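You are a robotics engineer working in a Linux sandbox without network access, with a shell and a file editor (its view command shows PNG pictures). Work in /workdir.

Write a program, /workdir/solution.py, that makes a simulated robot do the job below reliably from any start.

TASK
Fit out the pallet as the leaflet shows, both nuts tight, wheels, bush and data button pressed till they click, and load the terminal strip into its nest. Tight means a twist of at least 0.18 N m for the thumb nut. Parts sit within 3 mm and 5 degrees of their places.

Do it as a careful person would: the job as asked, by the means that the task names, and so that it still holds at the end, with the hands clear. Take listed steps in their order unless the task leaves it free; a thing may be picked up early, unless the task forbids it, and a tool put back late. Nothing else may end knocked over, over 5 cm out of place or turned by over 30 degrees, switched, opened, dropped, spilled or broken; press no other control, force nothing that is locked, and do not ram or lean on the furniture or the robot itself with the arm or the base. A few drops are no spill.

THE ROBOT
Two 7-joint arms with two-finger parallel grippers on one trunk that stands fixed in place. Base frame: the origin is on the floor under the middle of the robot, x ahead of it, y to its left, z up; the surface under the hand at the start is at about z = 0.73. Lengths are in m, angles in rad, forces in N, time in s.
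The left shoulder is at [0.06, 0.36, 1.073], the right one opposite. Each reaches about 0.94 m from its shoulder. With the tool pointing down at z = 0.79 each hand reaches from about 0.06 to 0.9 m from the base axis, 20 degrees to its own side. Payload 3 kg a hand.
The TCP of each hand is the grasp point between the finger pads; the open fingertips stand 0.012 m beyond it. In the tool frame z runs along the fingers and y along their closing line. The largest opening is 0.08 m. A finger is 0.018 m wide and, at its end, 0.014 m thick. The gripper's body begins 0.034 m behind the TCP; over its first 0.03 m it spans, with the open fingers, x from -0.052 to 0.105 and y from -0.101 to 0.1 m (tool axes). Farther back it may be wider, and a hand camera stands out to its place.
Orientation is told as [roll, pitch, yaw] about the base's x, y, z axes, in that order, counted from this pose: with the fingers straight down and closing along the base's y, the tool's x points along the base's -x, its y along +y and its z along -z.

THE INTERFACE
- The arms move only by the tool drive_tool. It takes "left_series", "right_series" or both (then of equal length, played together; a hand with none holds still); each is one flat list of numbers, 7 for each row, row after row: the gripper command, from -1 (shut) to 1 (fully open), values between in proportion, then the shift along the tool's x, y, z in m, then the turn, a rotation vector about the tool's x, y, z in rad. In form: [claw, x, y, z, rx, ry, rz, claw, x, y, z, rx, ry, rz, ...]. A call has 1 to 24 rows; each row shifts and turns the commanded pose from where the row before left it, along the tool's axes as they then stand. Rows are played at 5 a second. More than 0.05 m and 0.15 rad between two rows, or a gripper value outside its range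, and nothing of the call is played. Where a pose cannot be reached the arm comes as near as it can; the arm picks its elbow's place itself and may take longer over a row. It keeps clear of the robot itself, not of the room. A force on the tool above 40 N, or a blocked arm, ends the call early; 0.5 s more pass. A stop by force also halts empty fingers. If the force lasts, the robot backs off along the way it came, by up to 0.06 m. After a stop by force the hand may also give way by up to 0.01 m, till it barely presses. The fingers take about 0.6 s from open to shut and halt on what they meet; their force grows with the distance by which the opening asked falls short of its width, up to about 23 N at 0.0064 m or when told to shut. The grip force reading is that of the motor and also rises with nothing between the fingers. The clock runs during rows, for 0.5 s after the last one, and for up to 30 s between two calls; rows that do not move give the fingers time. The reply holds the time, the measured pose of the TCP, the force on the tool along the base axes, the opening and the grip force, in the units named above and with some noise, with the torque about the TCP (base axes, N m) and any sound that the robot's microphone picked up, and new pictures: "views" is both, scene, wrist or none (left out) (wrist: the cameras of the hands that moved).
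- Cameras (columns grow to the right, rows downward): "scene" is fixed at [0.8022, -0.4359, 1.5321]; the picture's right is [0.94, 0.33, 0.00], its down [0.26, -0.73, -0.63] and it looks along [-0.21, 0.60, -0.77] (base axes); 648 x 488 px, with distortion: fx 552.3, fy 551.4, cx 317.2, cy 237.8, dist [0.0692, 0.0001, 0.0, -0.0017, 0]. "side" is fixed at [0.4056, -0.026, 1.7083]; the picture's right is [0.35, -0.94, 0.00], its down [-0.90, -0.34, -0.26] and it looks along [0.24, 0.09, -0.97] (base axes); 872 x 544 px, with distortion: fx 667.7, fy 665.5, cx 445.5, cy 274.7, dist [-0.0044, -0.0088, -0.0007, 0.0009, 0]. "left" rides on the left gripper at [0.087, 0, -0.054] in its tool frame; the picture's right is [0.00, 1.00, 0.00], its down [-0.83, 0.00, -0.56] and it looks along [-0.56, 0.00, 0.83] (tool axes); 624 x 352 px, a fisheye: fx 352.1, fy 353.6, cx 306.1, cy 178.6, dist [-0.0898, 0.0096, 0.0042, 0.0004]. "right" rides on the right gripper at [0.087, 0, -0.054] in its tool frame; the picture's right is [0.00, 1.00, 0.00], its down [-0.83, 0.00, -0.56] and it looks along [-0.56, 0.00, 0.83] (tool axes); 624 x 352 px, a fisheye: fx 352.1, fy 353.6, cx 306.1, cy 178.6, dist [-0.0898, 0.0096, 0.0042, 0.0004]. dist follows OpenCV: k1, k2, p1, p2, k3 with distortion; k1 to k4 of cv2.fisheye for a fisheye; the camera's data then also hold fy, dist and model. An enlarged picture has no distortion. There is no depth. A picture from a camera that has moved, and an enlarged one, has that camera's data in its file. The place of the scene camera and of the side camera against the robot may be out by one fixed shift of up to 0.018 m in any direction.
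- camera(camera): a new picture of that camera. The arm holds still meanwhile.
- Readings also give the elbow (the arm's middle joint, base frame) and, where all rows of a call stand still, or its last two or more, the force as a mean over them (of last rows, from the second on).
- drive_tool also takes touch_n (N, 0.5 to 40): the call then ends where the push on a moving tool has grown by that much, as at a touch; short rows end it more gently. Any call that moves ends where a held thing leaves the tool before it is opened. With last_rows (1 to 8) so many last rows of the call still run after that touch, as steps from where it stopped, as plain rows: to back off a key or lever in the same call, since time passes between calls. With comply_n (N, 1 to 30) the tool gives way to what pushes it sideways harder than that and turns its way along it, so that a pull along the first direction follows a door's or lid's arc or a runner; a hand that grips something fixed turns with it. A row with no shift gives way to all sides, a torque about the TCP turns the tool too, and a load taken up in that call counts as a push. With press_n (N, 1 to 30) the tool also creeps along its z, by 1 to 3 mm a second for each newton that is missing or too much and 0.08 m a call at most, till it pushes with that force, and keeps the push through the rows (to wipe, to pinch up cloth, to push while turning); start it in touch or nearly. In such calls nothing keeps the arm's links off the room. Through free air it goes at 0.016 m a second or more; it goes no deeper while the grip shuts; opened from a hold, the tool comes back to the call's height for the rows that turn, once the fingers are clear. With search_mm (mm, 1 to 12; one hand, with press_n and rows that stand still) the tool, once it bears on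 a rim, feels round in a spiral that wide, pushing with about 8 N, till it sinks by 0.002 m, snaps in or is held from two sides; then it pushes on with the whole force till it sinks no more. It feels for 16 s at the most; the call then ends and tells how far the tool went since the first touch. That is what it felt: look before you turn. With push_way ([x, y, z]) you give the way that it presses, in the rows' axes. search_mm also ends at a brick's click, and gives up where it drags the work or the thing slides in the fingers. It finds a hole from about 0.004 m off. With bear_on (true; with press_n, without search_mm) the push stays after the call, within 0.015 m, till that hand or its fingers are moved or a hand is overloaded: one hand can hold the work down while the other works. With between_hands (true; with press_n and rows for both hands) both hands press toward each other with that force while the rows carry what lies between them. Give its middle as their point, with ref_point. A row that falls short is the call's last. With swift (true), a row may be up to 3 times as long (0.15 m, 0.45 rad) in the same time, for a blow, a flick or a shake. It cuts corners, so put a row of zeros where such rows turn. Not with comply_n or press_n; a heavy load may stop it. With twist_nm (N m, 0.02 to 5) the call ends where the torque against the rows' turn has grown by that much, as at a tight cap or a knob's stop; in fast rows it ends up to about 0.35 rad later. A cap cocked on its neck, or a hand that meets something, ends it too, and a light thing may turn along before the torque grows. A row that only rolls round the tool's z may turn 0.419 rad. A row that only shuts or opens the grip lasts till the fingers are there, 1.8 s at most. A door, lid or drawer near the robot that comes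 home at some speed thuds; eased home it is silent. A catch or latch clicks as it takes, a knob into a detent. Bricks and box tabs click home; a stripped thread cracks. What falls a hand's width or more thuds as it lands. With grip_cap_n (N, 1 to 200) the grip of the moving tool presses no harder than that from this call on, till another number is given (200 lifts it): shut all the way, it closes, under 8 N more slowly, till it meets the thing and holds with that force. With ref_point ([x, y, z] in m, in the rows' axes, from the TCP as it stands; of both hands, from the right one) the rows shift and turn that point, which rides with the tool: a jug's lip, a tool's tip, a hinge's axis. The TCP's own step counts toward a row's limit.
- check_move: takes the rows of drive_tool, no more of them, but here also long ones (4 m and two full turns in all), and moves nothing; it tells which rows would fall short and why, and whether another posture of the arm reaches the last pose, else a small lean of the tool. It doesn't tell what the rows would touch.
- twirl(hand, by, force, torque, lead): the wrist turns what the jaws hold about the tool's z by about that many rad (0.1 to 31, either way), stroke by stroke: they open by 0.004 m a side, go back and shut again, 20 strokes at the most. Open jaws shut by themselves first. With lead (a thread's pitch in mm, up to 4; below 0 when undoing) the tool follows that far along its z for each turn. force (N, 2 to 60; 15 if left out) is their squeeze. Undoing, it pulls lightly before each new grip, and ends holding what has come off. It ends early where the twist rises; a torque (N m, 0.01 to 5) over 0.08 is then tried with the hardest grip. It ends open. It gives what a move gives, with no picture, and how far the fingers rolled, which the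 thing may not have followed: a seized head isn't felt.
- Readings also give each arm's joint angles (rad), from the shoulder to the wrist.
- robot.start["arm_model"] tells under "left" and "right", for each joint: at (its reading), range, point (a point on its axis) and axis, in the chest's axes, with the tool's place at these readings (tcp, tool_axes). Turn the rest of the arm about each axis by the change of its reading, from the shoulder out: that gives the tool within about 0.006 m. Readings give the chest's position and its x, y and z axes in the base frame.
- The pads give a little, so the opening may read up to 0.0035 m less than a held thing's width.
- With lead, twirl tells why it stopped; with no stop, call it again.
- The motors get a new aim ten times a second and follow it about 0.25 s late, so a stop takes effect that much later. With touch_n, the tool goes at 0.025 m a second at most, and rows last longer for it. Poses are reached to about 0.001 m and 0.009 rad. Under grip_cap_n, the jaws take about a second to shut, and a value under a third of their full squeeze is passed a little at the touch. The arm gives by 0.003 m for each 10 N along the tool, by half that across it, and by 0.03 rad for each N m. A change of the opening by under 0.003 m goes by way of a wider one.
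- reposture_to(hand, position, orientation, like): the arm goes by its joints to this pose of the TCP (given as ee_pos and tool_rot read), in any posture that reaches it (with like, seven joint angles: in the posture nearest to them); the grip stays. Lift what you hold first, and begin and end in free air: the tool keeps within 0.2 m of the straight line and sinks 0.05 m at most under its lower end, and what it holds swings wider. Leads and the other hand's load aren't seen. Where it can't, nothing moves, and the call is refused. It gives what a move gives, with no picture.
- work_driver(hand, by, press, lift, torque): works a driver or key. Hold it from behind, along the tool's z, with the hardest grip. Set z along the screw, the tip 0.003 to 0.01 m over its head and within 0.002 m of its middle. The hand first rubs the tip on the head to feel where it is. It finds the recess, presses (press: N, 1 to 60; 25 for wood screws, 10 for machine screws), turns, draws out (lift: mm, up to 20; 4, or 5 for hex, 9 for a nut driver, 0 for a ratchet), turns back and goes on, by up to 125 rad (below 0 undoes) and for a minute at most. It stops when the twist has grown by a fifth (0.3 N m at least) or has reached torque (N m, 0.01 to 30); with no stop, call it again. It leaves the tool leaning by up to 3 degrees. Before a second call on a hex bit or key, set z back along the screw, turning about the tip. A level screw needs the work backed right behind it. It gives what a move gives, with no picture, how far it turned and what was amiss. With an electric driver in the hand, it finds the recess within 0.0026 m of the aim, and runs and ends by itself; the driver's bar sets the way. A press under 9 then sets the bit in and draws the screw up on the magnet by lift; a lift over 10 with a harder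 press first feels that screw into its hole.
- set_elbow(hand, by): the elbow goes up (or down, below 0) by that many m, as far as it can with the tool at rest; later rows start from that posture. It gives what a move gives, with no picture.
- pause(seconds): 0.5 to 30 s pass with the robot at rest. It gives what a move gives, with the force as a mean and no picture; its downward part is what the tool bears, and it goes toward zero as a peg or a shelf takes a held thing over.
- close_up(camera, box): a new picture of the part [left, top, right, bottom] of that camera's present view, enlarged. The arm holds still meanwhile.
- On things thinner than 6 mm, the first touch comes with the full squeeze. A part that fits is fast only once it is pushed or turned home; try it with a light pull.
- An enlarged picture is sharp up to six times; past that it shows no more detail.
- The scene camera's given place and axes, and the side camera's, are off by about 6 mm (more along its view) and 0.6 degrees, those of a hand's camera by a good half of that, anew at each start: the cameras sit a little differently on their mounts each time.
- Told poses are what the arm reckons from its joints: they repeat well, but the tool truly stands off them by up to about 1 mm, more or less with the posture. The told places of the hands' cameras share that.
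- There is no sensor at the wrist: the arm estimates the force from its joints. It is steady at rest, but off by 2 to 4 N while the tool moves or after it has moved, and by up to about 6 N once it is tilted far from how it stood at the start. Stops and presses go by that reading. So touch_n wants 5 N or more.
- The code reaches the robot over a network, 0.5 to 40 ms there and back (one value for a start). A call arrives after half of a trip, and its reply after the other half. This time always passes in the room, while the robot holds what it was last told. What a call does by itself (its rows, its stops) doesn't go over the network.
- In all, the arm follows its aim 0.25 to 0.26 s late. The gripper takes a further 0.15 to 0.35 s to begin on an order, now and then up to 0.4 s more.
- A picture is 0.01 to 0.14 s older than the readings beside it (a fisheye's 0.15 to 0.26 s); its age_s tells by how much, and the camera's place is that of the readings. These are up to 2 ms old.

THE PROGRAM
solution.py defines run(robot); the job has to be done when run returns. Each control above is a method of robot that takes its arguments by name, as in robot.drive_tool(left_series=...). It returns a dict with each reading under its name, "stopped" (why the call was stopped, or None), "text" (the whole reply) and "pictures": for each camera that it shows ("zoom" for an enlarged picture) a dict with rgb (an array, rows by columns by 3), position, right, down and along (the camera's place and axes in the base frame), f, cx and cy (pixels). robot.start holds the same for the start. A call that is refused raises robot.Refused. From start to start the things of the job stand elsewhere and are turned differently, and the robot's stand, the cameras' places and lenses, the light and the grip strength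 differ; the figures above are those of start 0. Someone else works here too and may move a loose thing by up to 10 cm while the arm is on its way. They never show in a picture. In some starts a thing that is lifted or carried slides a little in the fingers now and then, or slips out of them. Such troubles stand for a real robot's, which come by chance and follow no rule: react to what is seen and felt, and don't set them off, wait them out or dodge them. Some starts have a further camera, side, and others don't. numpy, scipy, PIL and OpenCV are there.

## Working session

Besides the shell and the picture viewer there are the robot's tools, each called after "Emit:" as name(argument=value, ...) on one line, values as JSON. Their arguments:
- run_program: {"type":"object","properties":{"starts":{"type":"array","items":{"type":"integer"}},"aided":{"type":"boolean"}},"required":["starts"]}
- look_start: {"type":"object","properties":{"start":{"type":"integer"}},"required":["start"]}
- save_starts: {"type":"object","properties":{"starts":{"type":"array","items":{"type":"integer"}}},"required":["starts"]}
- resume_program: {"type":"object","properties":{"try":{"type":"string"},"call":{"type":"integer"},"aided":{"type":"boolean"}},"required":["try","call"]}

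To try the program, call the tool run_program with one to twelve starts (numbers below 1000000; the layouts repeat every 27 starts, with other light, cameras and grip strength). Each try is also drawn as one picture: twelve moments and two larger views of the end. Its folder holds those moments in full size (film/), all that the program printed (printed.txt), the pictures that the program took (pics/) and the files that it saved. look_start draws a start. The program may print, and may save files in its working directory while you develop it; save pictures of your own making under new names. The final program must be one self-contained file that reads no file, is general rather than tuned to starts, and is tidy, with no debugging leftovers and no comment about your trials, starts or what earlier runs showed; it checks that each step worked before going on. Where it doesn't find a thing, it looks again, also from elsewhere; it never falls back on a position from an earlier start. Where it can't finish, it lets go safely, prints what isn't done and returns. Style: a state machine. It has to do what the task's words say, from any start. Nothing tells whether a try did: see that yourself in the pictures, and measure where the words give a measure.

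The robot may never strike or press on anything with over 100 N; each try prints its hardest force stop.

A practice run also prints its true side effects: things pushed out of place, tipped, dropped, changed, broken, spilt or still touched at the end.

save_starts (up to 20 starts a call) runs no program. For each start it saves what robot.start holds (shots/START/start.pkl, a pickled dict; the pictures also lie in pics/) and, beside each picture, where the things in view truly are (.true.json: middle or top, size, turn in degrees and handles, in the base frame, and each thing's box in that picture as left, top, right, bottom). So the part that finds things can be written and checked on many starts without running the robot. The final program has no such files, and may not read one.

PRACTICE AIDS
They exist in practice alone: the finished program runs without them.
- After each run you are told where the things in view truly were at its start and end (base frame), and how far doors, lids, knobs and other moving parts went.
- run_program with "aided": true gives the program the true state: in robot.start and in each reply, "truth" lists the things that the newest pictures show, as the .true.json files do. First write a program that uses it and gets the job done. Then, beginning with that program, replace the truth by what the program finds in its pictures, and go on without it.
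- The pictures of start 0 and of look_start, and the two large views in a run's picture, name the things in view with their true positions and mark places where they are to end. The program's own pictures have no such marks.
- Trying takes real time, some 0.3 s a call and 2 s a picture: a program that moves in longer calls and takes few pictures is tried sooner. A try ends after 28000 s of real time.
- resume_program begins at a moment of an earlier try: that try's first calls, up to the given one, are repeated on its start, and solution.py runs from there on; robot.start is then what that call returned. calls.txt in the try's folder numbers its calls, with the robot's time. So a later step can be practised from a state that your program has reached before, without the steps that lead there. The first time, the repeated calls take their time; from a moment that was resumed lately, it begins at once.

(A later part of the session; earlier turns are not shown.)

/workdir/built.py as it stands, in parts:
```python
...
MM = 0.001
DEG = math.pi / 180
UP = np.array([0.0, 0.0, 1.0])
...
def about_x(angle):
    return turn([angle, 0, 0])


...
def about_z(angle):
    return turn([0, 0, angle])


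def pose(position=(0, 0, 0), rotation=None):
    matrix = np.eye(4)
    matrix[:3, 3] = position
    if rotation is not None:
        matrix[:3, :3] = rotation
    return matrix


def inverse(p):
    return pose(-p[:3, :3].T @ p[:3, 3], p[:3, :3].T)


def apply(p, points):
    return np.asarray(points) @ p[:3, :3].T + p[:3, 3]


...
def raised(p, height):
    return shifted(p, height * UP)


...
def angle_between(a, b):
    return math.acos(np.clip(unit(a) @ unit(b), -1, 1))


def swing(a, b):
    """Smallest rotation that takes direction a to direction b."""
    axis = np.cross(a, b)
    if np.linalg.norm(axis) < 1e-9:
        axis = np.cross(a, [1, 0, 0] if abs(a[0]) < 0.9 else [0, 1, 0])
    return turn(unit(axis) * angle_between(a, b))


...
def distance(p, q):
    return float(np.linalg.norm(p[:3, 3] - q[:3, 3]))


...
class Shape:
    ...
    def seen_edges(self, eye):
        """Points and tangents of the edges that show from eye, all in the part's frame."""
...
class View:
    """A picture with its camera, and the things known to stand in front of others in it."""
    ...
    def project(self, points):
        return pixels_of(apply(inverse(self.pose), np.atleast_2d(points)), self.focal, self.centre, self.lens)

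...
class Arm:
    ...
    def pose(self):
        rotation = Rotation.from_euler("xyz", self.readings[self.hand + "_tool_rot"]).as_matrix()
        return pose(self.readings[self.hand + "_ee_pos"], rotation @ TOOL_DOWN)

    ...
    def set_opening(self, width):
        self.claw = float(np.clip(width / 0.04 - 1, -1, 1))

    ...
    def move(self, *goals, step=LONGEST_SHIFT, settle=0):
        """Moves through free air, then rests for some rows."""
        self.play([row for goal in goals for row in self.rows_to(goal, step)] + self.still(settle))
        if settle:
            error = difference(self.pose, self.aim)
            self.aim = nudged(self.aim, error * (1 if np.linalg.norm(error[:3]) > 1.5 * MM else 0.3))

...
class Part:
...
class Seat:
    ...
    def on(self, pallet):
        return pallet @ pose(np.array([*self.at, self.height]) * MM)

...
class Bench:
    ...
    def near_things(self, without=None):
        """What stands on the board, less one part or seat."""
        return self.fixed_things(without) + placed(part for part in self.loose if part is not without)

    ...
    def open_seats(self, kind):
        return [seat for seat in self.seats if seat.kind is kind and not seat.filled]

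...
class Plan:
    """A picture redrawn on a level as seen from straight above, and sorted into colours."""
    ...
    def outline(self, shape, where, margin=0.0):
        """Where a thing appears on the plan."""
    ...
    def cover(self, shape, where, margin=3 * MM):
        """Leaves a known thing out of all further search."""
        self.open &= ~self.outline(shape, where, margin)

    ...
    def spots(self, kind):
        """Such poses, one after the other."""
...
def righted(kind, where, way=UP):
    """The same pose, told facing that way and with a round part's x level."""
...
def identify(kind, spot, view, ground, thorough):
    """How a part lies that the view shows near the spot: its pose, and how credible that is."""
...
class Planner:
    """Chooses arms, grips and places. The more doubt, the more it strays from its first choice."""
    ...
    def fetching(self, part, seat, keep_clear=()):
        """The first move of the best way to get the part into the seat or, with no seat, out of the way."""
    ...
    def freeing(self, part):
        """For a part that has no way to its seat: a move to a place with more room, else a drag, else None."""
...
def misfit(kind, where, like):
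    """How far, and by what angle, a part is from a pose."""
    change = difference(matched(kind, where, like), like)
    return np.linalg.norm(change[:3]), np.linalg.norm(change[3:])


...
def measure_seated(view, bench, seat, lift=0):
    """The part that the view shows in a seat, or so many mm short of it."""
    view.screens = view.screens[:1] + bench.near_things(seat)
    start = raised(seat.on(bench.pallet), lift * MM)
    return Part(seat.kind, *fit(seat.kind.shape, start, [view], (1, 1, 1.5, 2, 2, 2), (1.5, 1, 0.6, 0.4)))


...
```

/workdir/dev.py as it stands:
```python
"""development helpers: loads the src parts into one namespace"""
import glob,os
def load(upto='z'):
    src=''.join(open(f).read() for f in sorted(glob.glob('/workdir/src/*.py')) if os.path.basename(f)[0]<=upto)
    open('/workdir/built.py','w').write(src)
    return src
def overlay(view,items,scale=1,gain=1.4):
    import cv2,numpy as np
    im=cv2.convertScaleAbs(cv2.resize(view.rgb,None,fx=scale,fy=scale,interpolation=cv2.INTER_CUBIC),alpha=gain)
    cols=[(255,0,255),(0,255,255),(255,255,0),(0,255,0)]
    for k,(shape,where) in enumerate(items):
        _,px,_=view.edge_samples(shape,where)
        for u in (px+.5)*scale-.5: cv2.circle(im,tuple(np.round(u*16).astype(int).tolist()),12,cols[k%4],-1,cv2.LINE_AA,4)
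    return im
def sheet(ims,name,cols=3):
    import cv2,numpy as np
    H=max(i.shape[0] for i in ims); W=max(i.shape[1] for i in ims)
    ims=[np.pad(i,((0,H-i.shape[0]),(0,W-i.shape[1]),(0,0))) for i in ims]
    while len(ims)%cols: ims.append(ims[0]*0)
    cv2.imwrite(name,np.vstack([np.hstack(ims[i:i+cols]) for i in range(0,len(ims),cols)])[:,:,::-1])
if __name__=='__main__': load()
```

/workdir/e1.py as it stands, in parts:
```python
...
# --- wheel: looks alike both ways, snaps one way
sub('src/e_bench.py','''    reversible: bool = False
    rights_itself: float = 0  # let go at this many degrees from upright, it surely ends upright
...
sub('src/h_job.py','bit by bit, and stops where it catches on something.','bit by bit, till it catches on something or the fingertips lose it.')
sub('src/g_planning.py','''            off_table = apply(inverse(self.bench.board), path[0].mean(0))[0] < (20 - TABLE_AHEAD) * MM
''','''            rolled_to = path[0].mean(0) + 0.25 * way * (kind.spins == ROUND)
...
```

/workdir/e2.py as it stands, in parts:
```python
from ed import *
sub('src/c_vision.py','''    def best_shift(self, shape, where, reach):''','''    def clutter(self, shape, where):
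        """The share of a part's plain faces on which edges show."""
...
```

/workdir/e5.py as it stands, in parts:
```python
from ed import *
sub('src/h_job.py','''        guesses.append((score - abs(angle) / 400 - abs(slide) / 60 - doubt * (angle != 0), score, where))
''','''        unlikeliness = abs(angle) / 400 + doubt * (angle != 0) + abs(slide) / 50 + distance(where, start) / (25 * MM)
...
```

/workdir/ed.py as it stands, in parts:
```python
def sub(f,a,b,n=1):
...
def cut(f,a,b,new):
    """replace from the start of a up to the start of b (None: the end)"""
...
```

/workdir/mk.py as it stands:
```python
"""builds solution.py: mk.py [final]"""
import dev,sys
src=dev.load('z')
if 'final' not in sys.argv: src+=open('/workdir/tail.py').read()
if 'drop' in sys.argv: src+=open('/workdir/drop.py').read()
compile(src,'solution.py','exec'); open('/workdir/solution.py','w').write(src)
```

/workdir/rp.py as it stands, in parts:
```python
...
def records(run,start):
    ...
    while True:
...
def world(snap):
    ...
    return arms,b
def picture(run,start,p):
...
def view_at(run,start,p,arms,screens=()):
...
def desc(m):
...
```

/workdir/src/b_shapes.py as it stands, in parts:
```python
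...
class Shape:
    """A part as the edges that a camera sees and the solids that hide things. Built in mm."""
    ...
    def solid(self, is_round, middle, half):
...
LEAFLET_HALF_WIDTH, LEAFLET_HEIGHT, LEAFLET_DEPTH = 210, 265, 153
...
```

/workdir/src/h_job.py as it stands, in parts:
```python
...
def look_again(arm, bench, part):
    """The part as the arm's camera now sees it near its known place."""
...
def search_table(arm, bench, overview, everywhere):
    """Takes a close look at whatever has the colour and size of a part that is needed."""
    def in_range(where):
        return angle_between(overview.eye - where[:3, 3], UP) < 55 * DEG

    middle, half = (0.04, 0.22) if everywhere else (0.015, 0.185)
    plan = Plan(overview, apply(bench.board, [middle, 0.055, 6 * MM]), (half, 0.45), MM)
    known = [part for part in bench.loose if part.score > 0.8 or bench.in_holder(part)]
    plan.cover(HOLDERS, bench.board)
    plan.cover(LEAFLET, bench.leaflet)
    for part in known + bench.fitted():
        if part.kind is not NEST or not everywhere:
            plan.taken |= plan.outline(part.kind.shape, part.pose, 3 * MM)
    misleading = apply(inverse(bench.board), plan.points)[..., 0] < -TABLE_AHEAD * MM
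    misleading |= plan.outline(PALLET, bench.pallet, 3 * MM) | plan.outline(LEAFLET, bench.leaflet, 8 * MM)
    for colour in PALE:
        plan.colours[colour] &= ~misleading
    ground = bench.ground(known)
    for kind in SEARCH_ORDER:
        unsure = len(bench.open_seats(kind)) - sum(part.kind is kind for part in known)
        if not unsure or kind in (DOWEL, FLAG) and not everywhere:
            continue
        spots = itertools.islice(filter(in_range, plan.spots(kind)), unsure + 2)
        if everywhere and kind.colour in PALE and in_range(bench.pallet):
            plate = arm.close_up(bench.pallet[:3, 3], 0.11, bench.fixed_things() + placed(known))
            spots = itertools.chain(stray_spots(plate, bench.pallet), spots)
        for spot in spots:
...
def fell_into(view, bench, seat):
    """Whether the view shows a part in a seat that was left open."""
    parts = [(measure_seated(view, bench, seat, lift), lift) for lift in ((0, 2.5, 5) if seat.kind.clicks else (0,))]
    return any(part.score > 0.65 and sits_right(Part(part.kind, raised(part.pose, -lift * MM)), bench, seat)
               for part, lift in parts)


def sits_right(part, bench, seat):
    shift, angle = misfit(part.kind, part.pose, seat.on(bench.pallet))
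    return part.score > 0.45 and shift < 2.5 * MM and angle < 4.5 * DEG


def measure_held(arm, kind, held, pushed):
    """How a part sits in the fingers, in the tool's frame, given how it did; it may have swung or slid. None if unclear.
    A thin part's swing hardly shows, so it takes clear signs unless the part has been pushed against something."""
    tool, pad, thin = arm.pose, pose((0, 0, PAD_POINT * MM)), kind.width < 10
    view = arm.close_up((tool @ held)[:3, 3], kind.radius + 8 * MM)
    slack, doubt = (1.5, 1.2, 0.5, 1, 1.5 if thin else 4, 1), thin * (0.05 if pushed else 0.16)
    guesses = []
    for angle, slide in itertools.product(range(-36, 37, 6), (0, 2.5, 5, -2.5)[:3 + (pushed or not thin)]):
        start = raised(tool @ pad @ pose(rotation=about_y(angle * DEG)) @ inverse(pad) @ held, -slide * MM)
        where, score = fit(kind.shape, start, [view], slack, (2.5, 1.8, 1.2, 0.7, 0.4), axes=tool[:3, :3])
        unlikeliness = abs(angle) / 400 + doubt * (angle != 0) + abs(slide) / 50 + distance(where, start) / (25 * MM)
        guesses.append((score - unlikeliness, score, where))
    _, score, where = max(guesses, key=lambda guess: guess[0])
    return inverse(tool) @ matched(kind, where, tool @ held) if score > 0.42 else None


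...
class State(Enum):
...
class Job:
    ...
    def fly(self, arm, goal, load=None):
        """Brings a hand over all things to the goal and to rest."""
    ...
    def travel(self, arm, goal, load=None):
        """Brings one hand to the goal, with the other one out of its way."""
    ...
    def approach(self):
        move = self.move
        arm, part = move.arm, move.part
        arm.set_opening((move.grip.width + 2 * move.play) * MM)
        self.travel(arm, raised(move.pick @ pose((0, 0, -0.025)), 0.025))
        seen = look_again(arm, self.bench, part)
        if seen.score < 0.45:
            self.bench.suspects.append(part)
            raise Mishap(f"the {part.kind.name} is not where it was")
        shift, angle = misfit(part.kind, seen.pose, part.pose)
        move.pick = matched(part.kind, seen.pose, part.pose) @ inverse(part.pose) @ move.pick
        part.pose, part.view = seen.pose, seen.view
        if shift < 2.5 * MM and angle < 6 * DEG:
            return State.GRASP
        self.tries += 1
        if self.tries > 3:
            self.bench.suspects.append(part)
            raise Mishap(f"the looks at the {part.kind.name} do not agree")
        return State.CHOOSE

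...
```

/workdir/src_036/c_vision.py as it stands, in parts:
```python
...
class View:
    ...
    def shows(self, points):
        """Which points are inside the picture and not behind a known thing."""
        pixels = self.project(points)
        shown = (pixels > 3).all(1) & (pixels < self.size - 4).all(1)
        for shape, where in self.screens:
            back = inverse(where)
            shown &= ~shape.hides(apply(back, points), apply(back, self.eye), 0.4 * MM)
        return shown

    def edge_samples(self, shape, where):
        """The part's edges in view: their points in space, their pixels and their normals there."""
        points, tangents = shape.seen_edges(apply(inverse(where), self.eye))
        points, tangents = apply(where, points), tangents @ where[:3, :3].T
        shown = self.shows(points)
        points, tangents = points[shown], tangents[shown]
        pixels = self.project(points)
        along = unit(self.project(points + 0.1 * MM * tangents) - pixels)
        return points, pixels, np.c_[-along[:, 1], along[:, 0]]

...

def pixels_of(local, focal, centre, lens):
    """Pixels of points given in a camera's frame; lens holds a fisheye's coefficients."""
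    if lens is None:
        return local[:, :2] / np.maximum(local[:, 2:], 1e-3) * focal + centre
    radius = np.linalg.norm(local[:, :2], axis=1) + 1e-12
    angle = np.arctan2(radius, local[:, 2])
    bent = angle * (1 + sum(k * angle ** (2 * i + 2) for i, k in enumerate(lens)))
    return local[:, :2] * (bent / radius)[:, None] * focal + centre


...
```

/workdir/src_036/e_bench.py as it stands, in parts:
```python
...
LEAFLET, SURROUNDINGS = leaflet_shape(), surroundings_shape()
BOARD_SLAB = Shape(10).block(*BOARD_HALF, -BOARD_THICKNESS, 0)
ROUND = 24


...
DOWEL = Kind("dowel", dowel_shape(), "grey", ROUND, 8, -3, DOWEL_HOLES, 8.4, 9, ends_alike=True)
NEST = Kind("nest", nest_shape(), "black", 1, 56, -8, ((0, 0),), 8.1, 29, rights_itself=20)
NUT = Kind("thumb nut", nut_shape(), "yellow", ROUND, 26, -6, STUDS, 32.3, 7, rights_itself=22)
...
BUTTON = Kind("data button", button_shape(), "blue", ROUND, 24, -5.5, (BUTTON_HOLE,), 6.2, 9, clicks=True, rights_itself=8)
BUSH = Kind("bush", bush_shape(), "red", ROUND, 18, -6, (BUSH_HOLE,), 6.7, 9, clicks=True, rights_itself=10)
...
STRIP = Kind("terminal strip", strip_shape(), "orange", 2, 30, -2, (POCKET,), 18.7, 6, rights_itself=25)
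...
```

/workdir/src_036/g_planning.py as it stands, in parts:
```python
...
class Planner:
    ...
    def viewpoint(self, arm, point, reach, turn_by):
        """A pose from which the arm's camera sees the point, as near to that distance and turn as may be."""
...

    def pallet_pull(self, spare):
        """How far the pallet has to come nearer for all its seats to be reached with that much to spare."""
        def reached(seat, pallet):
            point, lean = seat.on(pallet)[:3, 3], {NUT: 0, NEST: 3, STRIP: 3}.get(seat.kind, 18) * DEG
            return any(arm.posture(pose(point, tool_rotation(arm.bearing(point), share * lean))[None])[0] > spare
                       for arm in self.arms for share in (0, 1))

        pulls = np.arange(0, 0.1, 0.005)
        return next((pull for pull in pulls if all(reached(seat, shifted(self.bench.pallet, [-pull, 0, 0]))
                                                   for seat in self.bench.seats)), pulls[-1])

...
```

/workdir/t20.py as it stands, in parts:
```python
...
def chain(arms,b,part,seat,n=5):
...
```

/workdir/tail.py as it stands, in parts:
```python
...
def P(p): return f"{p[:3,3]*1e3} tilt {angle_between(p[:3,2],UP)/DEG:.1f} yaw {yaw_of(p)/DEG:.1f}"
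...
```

```bash
cd /workdir && cat > t43.py <<'E'
from rp import *
R=records('036',340); s=R[-1][1]; arms,b=world(s); ims=[]
for p in range(136,149):
    pic=picture('036',340,p); v=View(pic); u=v.project(np.array([.882,.051,.755]))[0].round().astype(int)
    im=np.pad(v.rgb,((200,200),(200,200),(0,0)))[max(u[1]+160,0):u[1]+240,max(u[0]+160,0):u[0]+240]
    if im.shape[:2]!=(80,80): im=np.zeros((80,80,3),np.uint8)
    im=cv2.convertScaleAbs(cv2.resize(im,None,fx=3,fy=3,interpolation=cv2.INTER_CUBIC),alpha=1.4); cv2.putText(im,f'{p} {angle_between(v.eye-[.882,.051,.755],UP)/DEG:.0f}',(5,20),0,.6,(255,255,0),2); ims.append(im); print(p,v.eye*1e3)
dev.sheet(ims,'v/m.png',5)
E
OMP_NUM_THREADS=1 python t43.py
```

```text
136 [623.3 114.9 955.1]
137 [630.5 -10.9 955.5]
138 [724.7 193.4 955.7]
139 [626.3 118.9 954.3]
140 [634.3 -15.  955.6]
141 [742.8 -76.1 955.8]
142 [ 545.5 -299.4 1010.9]
143 [ 547.5  -59.7 1010.1]
144 [ 548.2  180.3 1010.4]
145 [ 548.9  420.8 1009.9]
146 [ 658.2  360.6 1039.2]
147 [ 658.    60.  1039.6]
148 [ 655.9 -239.  1040.3]
```

View /workdir/v/m.png

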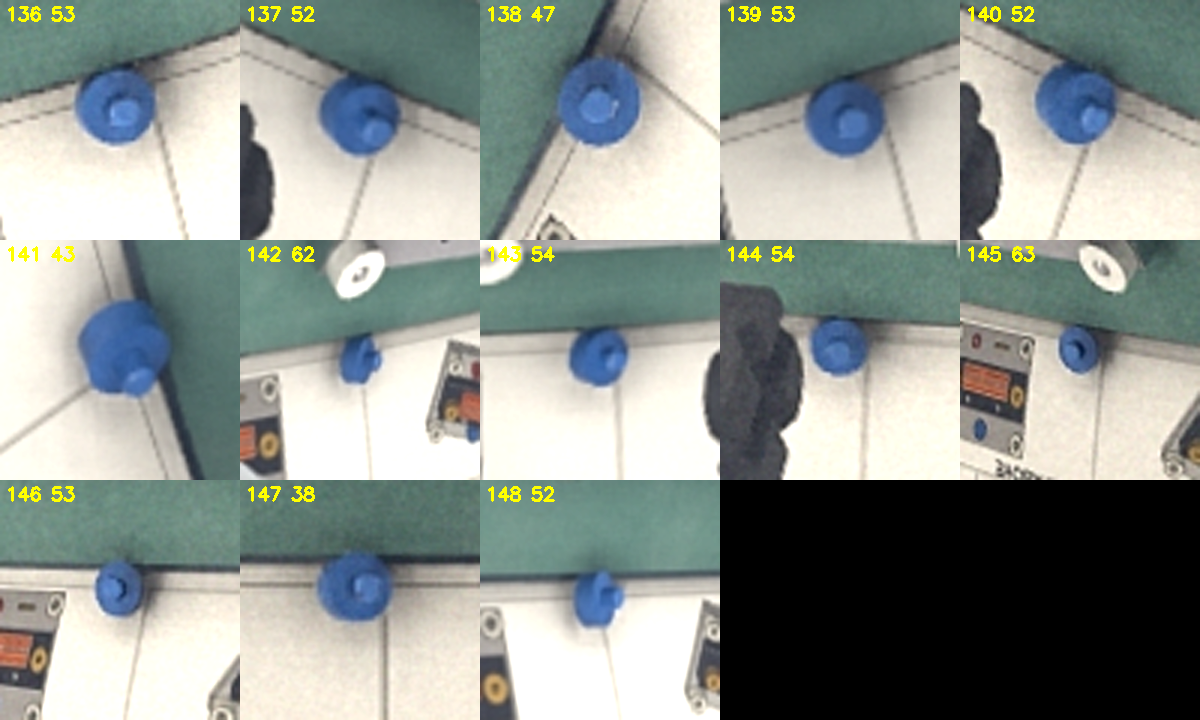

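```bash
cd /workdir && grep -n "LEAFLET_\|^BOARD_HALF\|^TABLE_AHEAD\|^WALL_ASIDE" src/b_shapes.py | head; sed -n '/^def holders_shape/,/^def board_shape/p' src/b_shapes.py; python - <<'E'
from ed import *
sub('src/h_job.py','''    plan.cover(LEAFLET, bench.leaflet)
''','''    plan.cover(LEAFLET, bench.leaflet @ pose(0.14 * everywhere * np.array([LEAFLET_DEPTH, 0, LEAFLET_HEIGHT]) * MM))
''')
sub('src/h_job.py','''        plan.colours[colour] &= ~misleading
''','''        plan.colours[colour] &= ~misleading
    plan.colours[DOWEL.colour] &= ~plan.outline(LABEL, bench.board, 5 * MM)
''')
sub('src/e_bench.py','ROUND = 24\n','LABEL = Shape(1).solid(False, (-116, 250, 0), (7, 50, 0.1))\nROUND = 24\n')
E
cat > t44.py <<'E'
from rp import *
R=records('036',340); s=R[-1][1]; arms,b=world(s)
for p in range(136,149):
    v=view_at('036',340,p,arms); v.screens=[]
    plan=Plan(v, apply(b.board, [0.04, 0.055, 6 * MM]), (0.22, 0.45), MM)
    plan.cover(LEAFLET, b.leaflet @ pose(0.14* np.array([LEAFLET_DEPTH, 0, LEAFLET_HEIGHT]) * MM))
    out=[]
    for k in (BUTTON,BUSH,NUT,STRIP,NEST):
        out+= [f'{k.name[-4:]} {sp[:2,3]*1e3}' for sp in itertools.islice(plan.spots(k),3) if sp[0,3]>.86]
    print(p,out)
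E
OMP_NUM_THREADS=1 python t44.py
```

```text
211:BOARD_HALF = (130, 310)
215:WALL_ASIDE, TABLE_AHEAD = 540, 160
216:LEAFLET_HALF_WIDTH, LEAFLET_HEIGHT, LEAFLET_DEPTH = 210, 265, 153
238:    shape, half, back, steps = Shape(8), LEAFLET_HALF_WIDTH, LEAFLET_DEPTH, 50
241:        shape.line((0, y, 1), (back, y, LEAFLET_HEIGHT), UP, UP)
243:        front, top = (step + 1) / steps * back, (step + 1) / steps * LEAFLET_HEIGHT
def holders_shape():
    shape = Shape(10)
    for at, radius, height in (*((at, 9, 12) for at in DOWEL_HOLDERS), ((0, -205), 11, 10), ((0, -270), 10, 10)):
        shape.ring(radius, height, at).solid(True, (*at, height / 2), (radius, radius, height / 2))
    return shape.recess(FLAG_HOLDER, (7, 18), 10).solid(False, (*FLAG_HOLDER, 5), (7, 18, 5))


def board_shape():
136 ['tton [889.8  46.4]', 'nest [922.3 146.4]']
137 ['tton [884.8  49.4]', 'bush [ 871.8 -218.6]']
138 ['tton [884.8  49.4]']
139 ['tton [896.8  46.4]']
140 ['tton [880.8  45.4]', 'bush [920.8 170.4]']
141 ['tton [887.8  52.4]', 'nest [903.  220.2]']
142 ['tton [895.8  63.4]', 'bush [ 889.8 -214.6]', 'nest [903.3 -93.6]']
143 ['tton [895.8  52.4]', 'nest [ 941.6 -260.8]', 'nest [903.8 140.4]']
144 ['tton [894.8  43.4]', 'bush [ 884.8 -239.6]', 'bush [924.8 153.4]', 'nest [971.8 403.9]']
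145 ['tton [894.8  31.4]']
146 ['tton [880.8  46.4]']
147 ['tton [880.8  47.4]', 'bush [ 875.8 -231.6]']
148 ['tton [888.8  58.4]', 'bush [ 880.8 -218.6]']
```

```bash
cd /workdir && sed -i 's/0.14\*/0.08*/' t44.py && sed -i 's/pose(0.14 \* everywhere/pose(0.08 * everywhere/' src/h_job.py && cat >> t44.py <<'E'
p=138; v=view_at('036',340,p,arms); v.screens=[]
ground=b.ground([])
for p in (136,138,141):
    v=view_at('036',340,p,arms); v.screens=[]
    w,sc=identify(BUTTON,pose((.885,.05,.746)),v,ground,True); print(p,P(w),sc)
w=pose((.882,.051,.755),about_z(-125*DEG)@about_x(134*DEG)); print(w[:3,2])
for ax in ([-.59,.41,-.69],[.59,-.41,-.69],[.59,.41,-.69]):
  w=pose((.882,.051,.755),swing(UP,np.array(ax)))
  part=Part(BUTTON,righted(BUTTON,w)); b.loose.append(part); pl=Planner(arms,b)
  for a in arms: a.aim=a.home
  m=pl.fetching(part,b.open_seats(BUTTON)[0]) or pl.freeing(part); print(ax,m and (desc(m) if isinstance(m,Move) else m.shift)); b.loose.remove(part)
E
OMP_NUM_THREADS=1 python t44.py
```

```text
136 ['tton [889.8  46.4]']
137 ['tton [894.8  51.4]', 'bush [ 871.8 -218.6]']
138 ['tton [884.8  49.4]']
139 ['tton [895.8  47.4]']
140 ['tton [880.8  45.4]']
141 ['tton [887.8  52.4]']
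142 ['tton [895.8  63.4]', 'bush [ 889.8 -214.6]', 'nest [ 886.8 -103.1]']
143 ['tton [894.8  52.4]', 'nest [ 941.6 -260.8]', 'nest [888.3 135.4]']
144 ['tton [894.8  43.4]', 'bush [ 884.8 -239.6]', 'nest [971.8 403.9]']
145 ['tton [894.8  31.4]']
146 ['tton [880.8  46.4]']
147 ['tton [880.8  47.4]', 'bush [ 875.8 -231.6]']
148 ['tton [888.8  58.4]', 'bush [ 880.8 -218.6]']
136 [884.9  47.6 745.9] tilt 8 yaw 177 0.716314971446991
138 [885.1  48.9 743.5] tilt 0 yaw 0 0.67315761520163
141 [889.4  52.4 743.9] tilt 136 yaw 58 0.8558816341170291
[-0.6  0.4 -0.7]
[-0.59, 0.41, -0.69] None
[0.59, -0.41, -0.69] None
[0.59, 0.41, -0.69] None
```

```bash
cd /workdir && python - <<'E'
from ed import *
sub('src/g_planning.py','    def pallet_pull(self, spare):','''    def lookout(self, arm, part, nearest):
        """The pose from which to look at a part: the nearest one, unless something hides the part from there."""
        def hides(tool):
            eye = (tool @ arm.mount)[:3, 3]
            edges = apply(part.pose, part.kind.shape.seen_edges(apply(inverse(part.pose), eye))[0])
            return hidden(edges, eye, self.bench.near_things(part)).mean() > 0.4

        others = (self.viewpoint(arm, part.pose[:3, 3], 0.17, turn_by) for turn_by in (0, -1, 1))
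        return next((tool for tool in itertools.chain([nearest], others) if tool is not None and not hides(tool)), nearest)

    def pallet_pull(self, spare):''')
cut('src/c_vision.py','        shown = (pixels > 3).all(1)','    def edge_samples','''        return (pixels > 3).all(1) & (pixels < self.size - 4).all(1) & ~hidden(points, self.eye, self.screens)

''')
sub('src/c_vision.py','def pixels_of(','''def hidden(points, eye, things):
    """Which points lie behind one of the things, as seen from the eye."""
    behind = np.zeros(len(points), bool)
    for shape, where in things:
        back = inverse(where)
        behind |= shape.hides(apply(back, points), apply(back, eye), 0.4 * MM)
    return behind


def pixels_of(''')
cut('src/h_job.py','        arm.set_opening((move.grip.width + 2 * move.play) * MM)','        seen = look_again(arm, self.bench, part)\n        if seen.score < 0.45:\n            self.bench.suspects','''        hover = raised(move.pick @ pose((0, 0, -0.025)), 0.025)
        arm.set_opening((move.grip.width + 2 * move.play) * MM)
        self.travel(arm, self.planner.lookout(arm, part, hover))
''')
sub('src/h_job.py','''        if shift < 2.5 * MM and angle < 6 * DEG:
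            return State.GRASP''','''        if shift < 2.5 * MM and angle < 6 * DEG:
            if distance(arm.aim, hover) > 0.01:
                self.fly(arm, hover)
            return State.GRASP''')
E
grep -n "shows(" src/*.py; cat t38.py
```

```text
src/c_vision.py:44:    def shows(self, points):
src/c_vision.py:53:        shown = self.shows(points)
src/c_vision.py:96:        pixels, edges = self.project(points[self.shows(points)]), self.edge_samples(shape, where)[1]
src/f_finding.py:116:    hidden = ~view.shows(points.reshape(-1, 3)).reshape(cells.shape[:2])
src/h_job.py:63:        if not known and kind in bench.missing(or_suspect=True) and overview.shows(apply(where, kind.shape.skin)).all():
from rp import *
from multiprocessing import Pool
def one(d):
    run,s=d[5:8],int(d.split('start')[1]); out=[]
    for name,snap,args,res in records(run,s):
        if name=='measure_seated' and res[1]=='dowel' and len(args)==3:
            arms,b=world(snap); seat=b.seats[args[2][1]]; v=view_at(run,s,snap['pics'],arms); r=measure_seated(v,b,seat)
            out.append(('seat',run,s,snap['pics'],res[3],r.score,sits_right(Part(DOWEL,res[2],res[3]),b,seat),sits_right(r,b,seat)))
        if name=='look_again' and args[2][1]=='dowel':
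            arms,b=world(snap); _,kn,pz,sc,idx=args[2]; part=b.loose[idx] if idx>=0 else Part(DOWEL,pz,sc)
            if not b.in_holder(part): continue
            v=view_at(run,s,snap['pics']+1,arms,b.near_things(part)); r=seen_standing(DOWEL,levelled(pz),v)
            out.append(('hold',run,s,snap['pics']+1,res[3],r.score,True,distance(r.pose,res[2])<.8*MM))
    return out
if __name__=='__main__':
    cv2.setNumThreads(1)
    with Pool(2) as p: O=sum(p.map(one,sorted(glob.glob('runs/03[2456]_start*'))),[])
    for k in('seat','hold'):
        A=np.array([o[4:6] for o in O if o[0]==k and o[6]]); print(k,len(A),np.percentile(A,[0,2,10,50],axis=0).T*100)
        print([(o[1:4],round(o[4],2),round(o[5],2),bool(o[6]),bool(o[7])) for o in O if o[0]==k and o[6]!=o[7]])
```

```bash
cd /workdir && sed -i 's/^def hidden(/def screened(/; s/~hidden(points/~screened(points/' src/c_vision.py && sed -i 's/return hidden(edges/return screened(edges/' src/g_planning.py && cat > t45.py <<'E'
from rp import *
from multiprocessing import Pool
def one(d):
    run,s=d[5:8],int(d.split('start')[1]); out=[]; R=records(run,s)
    for i,(name,snap,args,res) in enumerate(R):
        if name!='measure_pallet' or res is None or len(args)>3 or i+1>=len(R): continue
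        arms,b=world(snap); b.pallet=R[i+1][1]['pallet']
        checked={r[2][2][1] for r in R[i+1:i+14] if r[0]=='measure_seated' and r[1]['pics']==snap['pics']+1}
        for k in (0,1):
            seat=b.seats[k]
            if seat.filled and k not in checked: continue
            v=view_at(run,s,snap['pics']+1,arms); r=measure_seated(v,b,seat); sh,an=misfit(DOWEL,r.pose,seat.on(b.pallet))
            out.append((seat.filled,b.seats[2].filled,round(r.score,2),bool(sh<2.5*MM and an<4.5*DEG),run,s,snap['pics']+1))
    return out
if __name__=='__main__':
    cv2.setNumThreads(1)
    with Pool(2) as p: O=sum(p.map(one,sorted(glob.glob('runs/03[2456]_start*'))),[])
    for f,n in((0,0),(1,0),(1,1)):
        A=[o for o in O if o[0]==f and o[1]==n]; sc=np.array([o[2] for o in A]); print('filled',f,'nest',n,len(A),np.percentile(sc,[0,2,10,50,90,98,100])*100)
        print('  ',sorted([o[2:] for o in A],reverse=not f)[:10])
E
OMP_NUM_THREADS=1 python t45.py
```

```text
filled 0 nest 0 140 [ 0.   0.   0.   8.  10.  24.3 77. ]
   [(np.float32(0.77), True, '036', 341, 28), (np.float32(0.64), True, '035', 329, 42), (np.float32(0.61), True, '034', 305, 53), (np.float32(0.14), True, '036', 335, 28), (np.float32(0.1), True, '036', 342, 61), (np.float32(0.1), True, '036', 342, 60), (np.float32(0.1), True, '036', 340, 26), (np.float32(0.1), True, '036', 339, 26), (np.float32(0.1), True, '036', 332, 49), (np.float32(0.1), True, '036', 332, 29)]
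filled 1 nest 0 85 [ 8.  10.7 62.2 79.  85.6 88.  89. ]
   [(np.float32(0.08), True, '036', 342, 64), (np.float32(0.1), True, '036', 342, 60), (np.float32(0.11), True, '036', 342, 62), (np.float32(0.13), True, '036', 342, 63), (np.float32(0.16), True, '036', 342, 61), (np.float32(0.18), True, '036', 342, 59), (np.float32(0.25), True, '036', 342, 65), (np.float32(0.53), True, '035', 324, 92), (np.float32(0.61), True, '034', 317, 96), (np.float32(0.64), True, '034', 317, 126)]
filled 1 nest 1 70 [32.  36.4 39.  51.  68.  69.  73. ]
   [(np.float32(0.32), True, '034', 301, 133), (np.float32(0.36), True, '034', 314, 151), (np.float32(0.37), True, '035', 325, 108), (np.float32(0.37), True, '036', 337, 129), (np.float32(0.38), True, '035', 329, 170), (np.float32(0.39), True, '032', 207, 92), (np.float32(0.39), True, '032', 208, 83), (np.float32(0.39), True, '034', 306, 115), (np.float32(0.41), True, '032', 202, 89), (np.float32(0.41), True, '035', 322, 328)]
```

```bash
cd /workdir && python - <<'E'
from ed import *
cut('src/h_job.py','    parts = [(measure_seated(view, bench, seat, lift), lift)','def measure_held(','''    parts = [(measure_seated(view, bench, seat, lift), lift) for lift in ((0, 2.5, 5) if seat.kind.clicks else (0,))]
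    return any(sits_right(Part(part.kind, raised(part.pose, -lift * MM), part.score - 0.2), bench, seat) for part, lift in parts)


def sits_right(part, bench, seat):
    """Whether a part was seen clearly, and in its place; of a dowel in the nest there is little to see."""
    shift, angle = misfit(part.kind, part.pose, seat.on(bench.pallet))
    return part.score > (0.3 if part.kind is DOWEL else 0.45) and shift < 2.5 * MM and angle < 4.5 * DEG


''')
E
export OMP_NUM_THREADS=1; python mock.py 0.05 3 20 | tail -20; for s in 332 339; do python lg.py 036 $s | fold -w 200; grep -c "heard: snap" runs/036_start$s/log.txt; done
```

```text
APPROACH: the dowel is not where it was
CARRY: the right arm was a held thing left
CARRY: the right arm was a held thing left
The pallet is fitted out.
3 sim 753s calls 428 swivels 8/28 elbow gap 68 lim 0.33 q6 0.20 cpu 11s
CARRY: the left arm was a held thing left
CARRY: the right arm was a held thing left
CARRY: the right arm was a held thing left
APPROACH: the terminal strip is not where it was
The pallet is fitted out.
20 sim 793s calls 447 swivels 9/31 elbow gap 37 lim 0.29 q6 0.30 cpu 16s
start332 gf ['26.2'] SURV butR* <<64 DROP: DROPPED data button 1/2 at [662.9  20.  772.9] tilt 0.1 yaw -90.0>> RECO INSP SURV PULL dowL:6S dowL:6S nesL:6 nutR nutR:6S Tt nutR(16/45) nutR(18/40) <<261 
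DROP: DROPPED thumb nut 13/15 at [765.7  39.4 811.3] tilt 6.1 yaw 68.9>> RECO INSP SURV nutL nutL*(23/50) nutL(40/50):6 Tt <<339 TIGHTEN: DROPPED belief flipped [850.5 206.7 745.7] tilt 180.0 yaw 0.0>
> wheL:6S wheL:6 wheR(29/0) wheR(30/0):6 wheL*(35/55) wheR*(30/32) wheR:20S wheR* wheL*(35/55) wheR*(20/42) wheR:20S butL:6S busL:6 flaR flaR:6S strR <<686 DROP: DROPPED terminal strip 17/18 at [751.8
   9.1 809.5] tilt 0.2 yaw -1.8>> RECO INSP
6
start339 gf ['30.1'] SURV PULL dowL:6S dowL:6S nesL <<123 DROP: DROPPED nest 6/7 at [750.2  60.5 812.2] tilt 0.1 yaw -0.1>> RECO INSP SURV nutR <<152 APPROACH: the thumb nut is not where it was>> RECO
 INSP SURV nutR:6 Tt nutL <<266 DROP: DROPPED thumb nut 10/11 at [750.4 122.  811.1] tilt 0.2 yaw -105.2>> RECO INSP SURV Tt wheL:6 <<350 CHECK: DROPPED belief flipped [631.7 214.1 745.9] tilt 180.0 y
aw 0.0>> wheL:6S wheL:6S wheR*(55/35) wheL(50/40):20S wheL*(40/50) wheR*(35/27) wheR:6S butL(30/30):6S busR:6 flaR flaR:6 strR* <<602 DROP: DROPPED terminal strip 3/6 at [ 715.9 -119.9  772.8] tilt 4.
7 yaw -167.2>> RECO INSP SURV strR:6 INSP
6
```

```bash
cd /workdir && python mk.py && rm -rf src_037 && cp -r src src_037
```

```text
(no output)
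```

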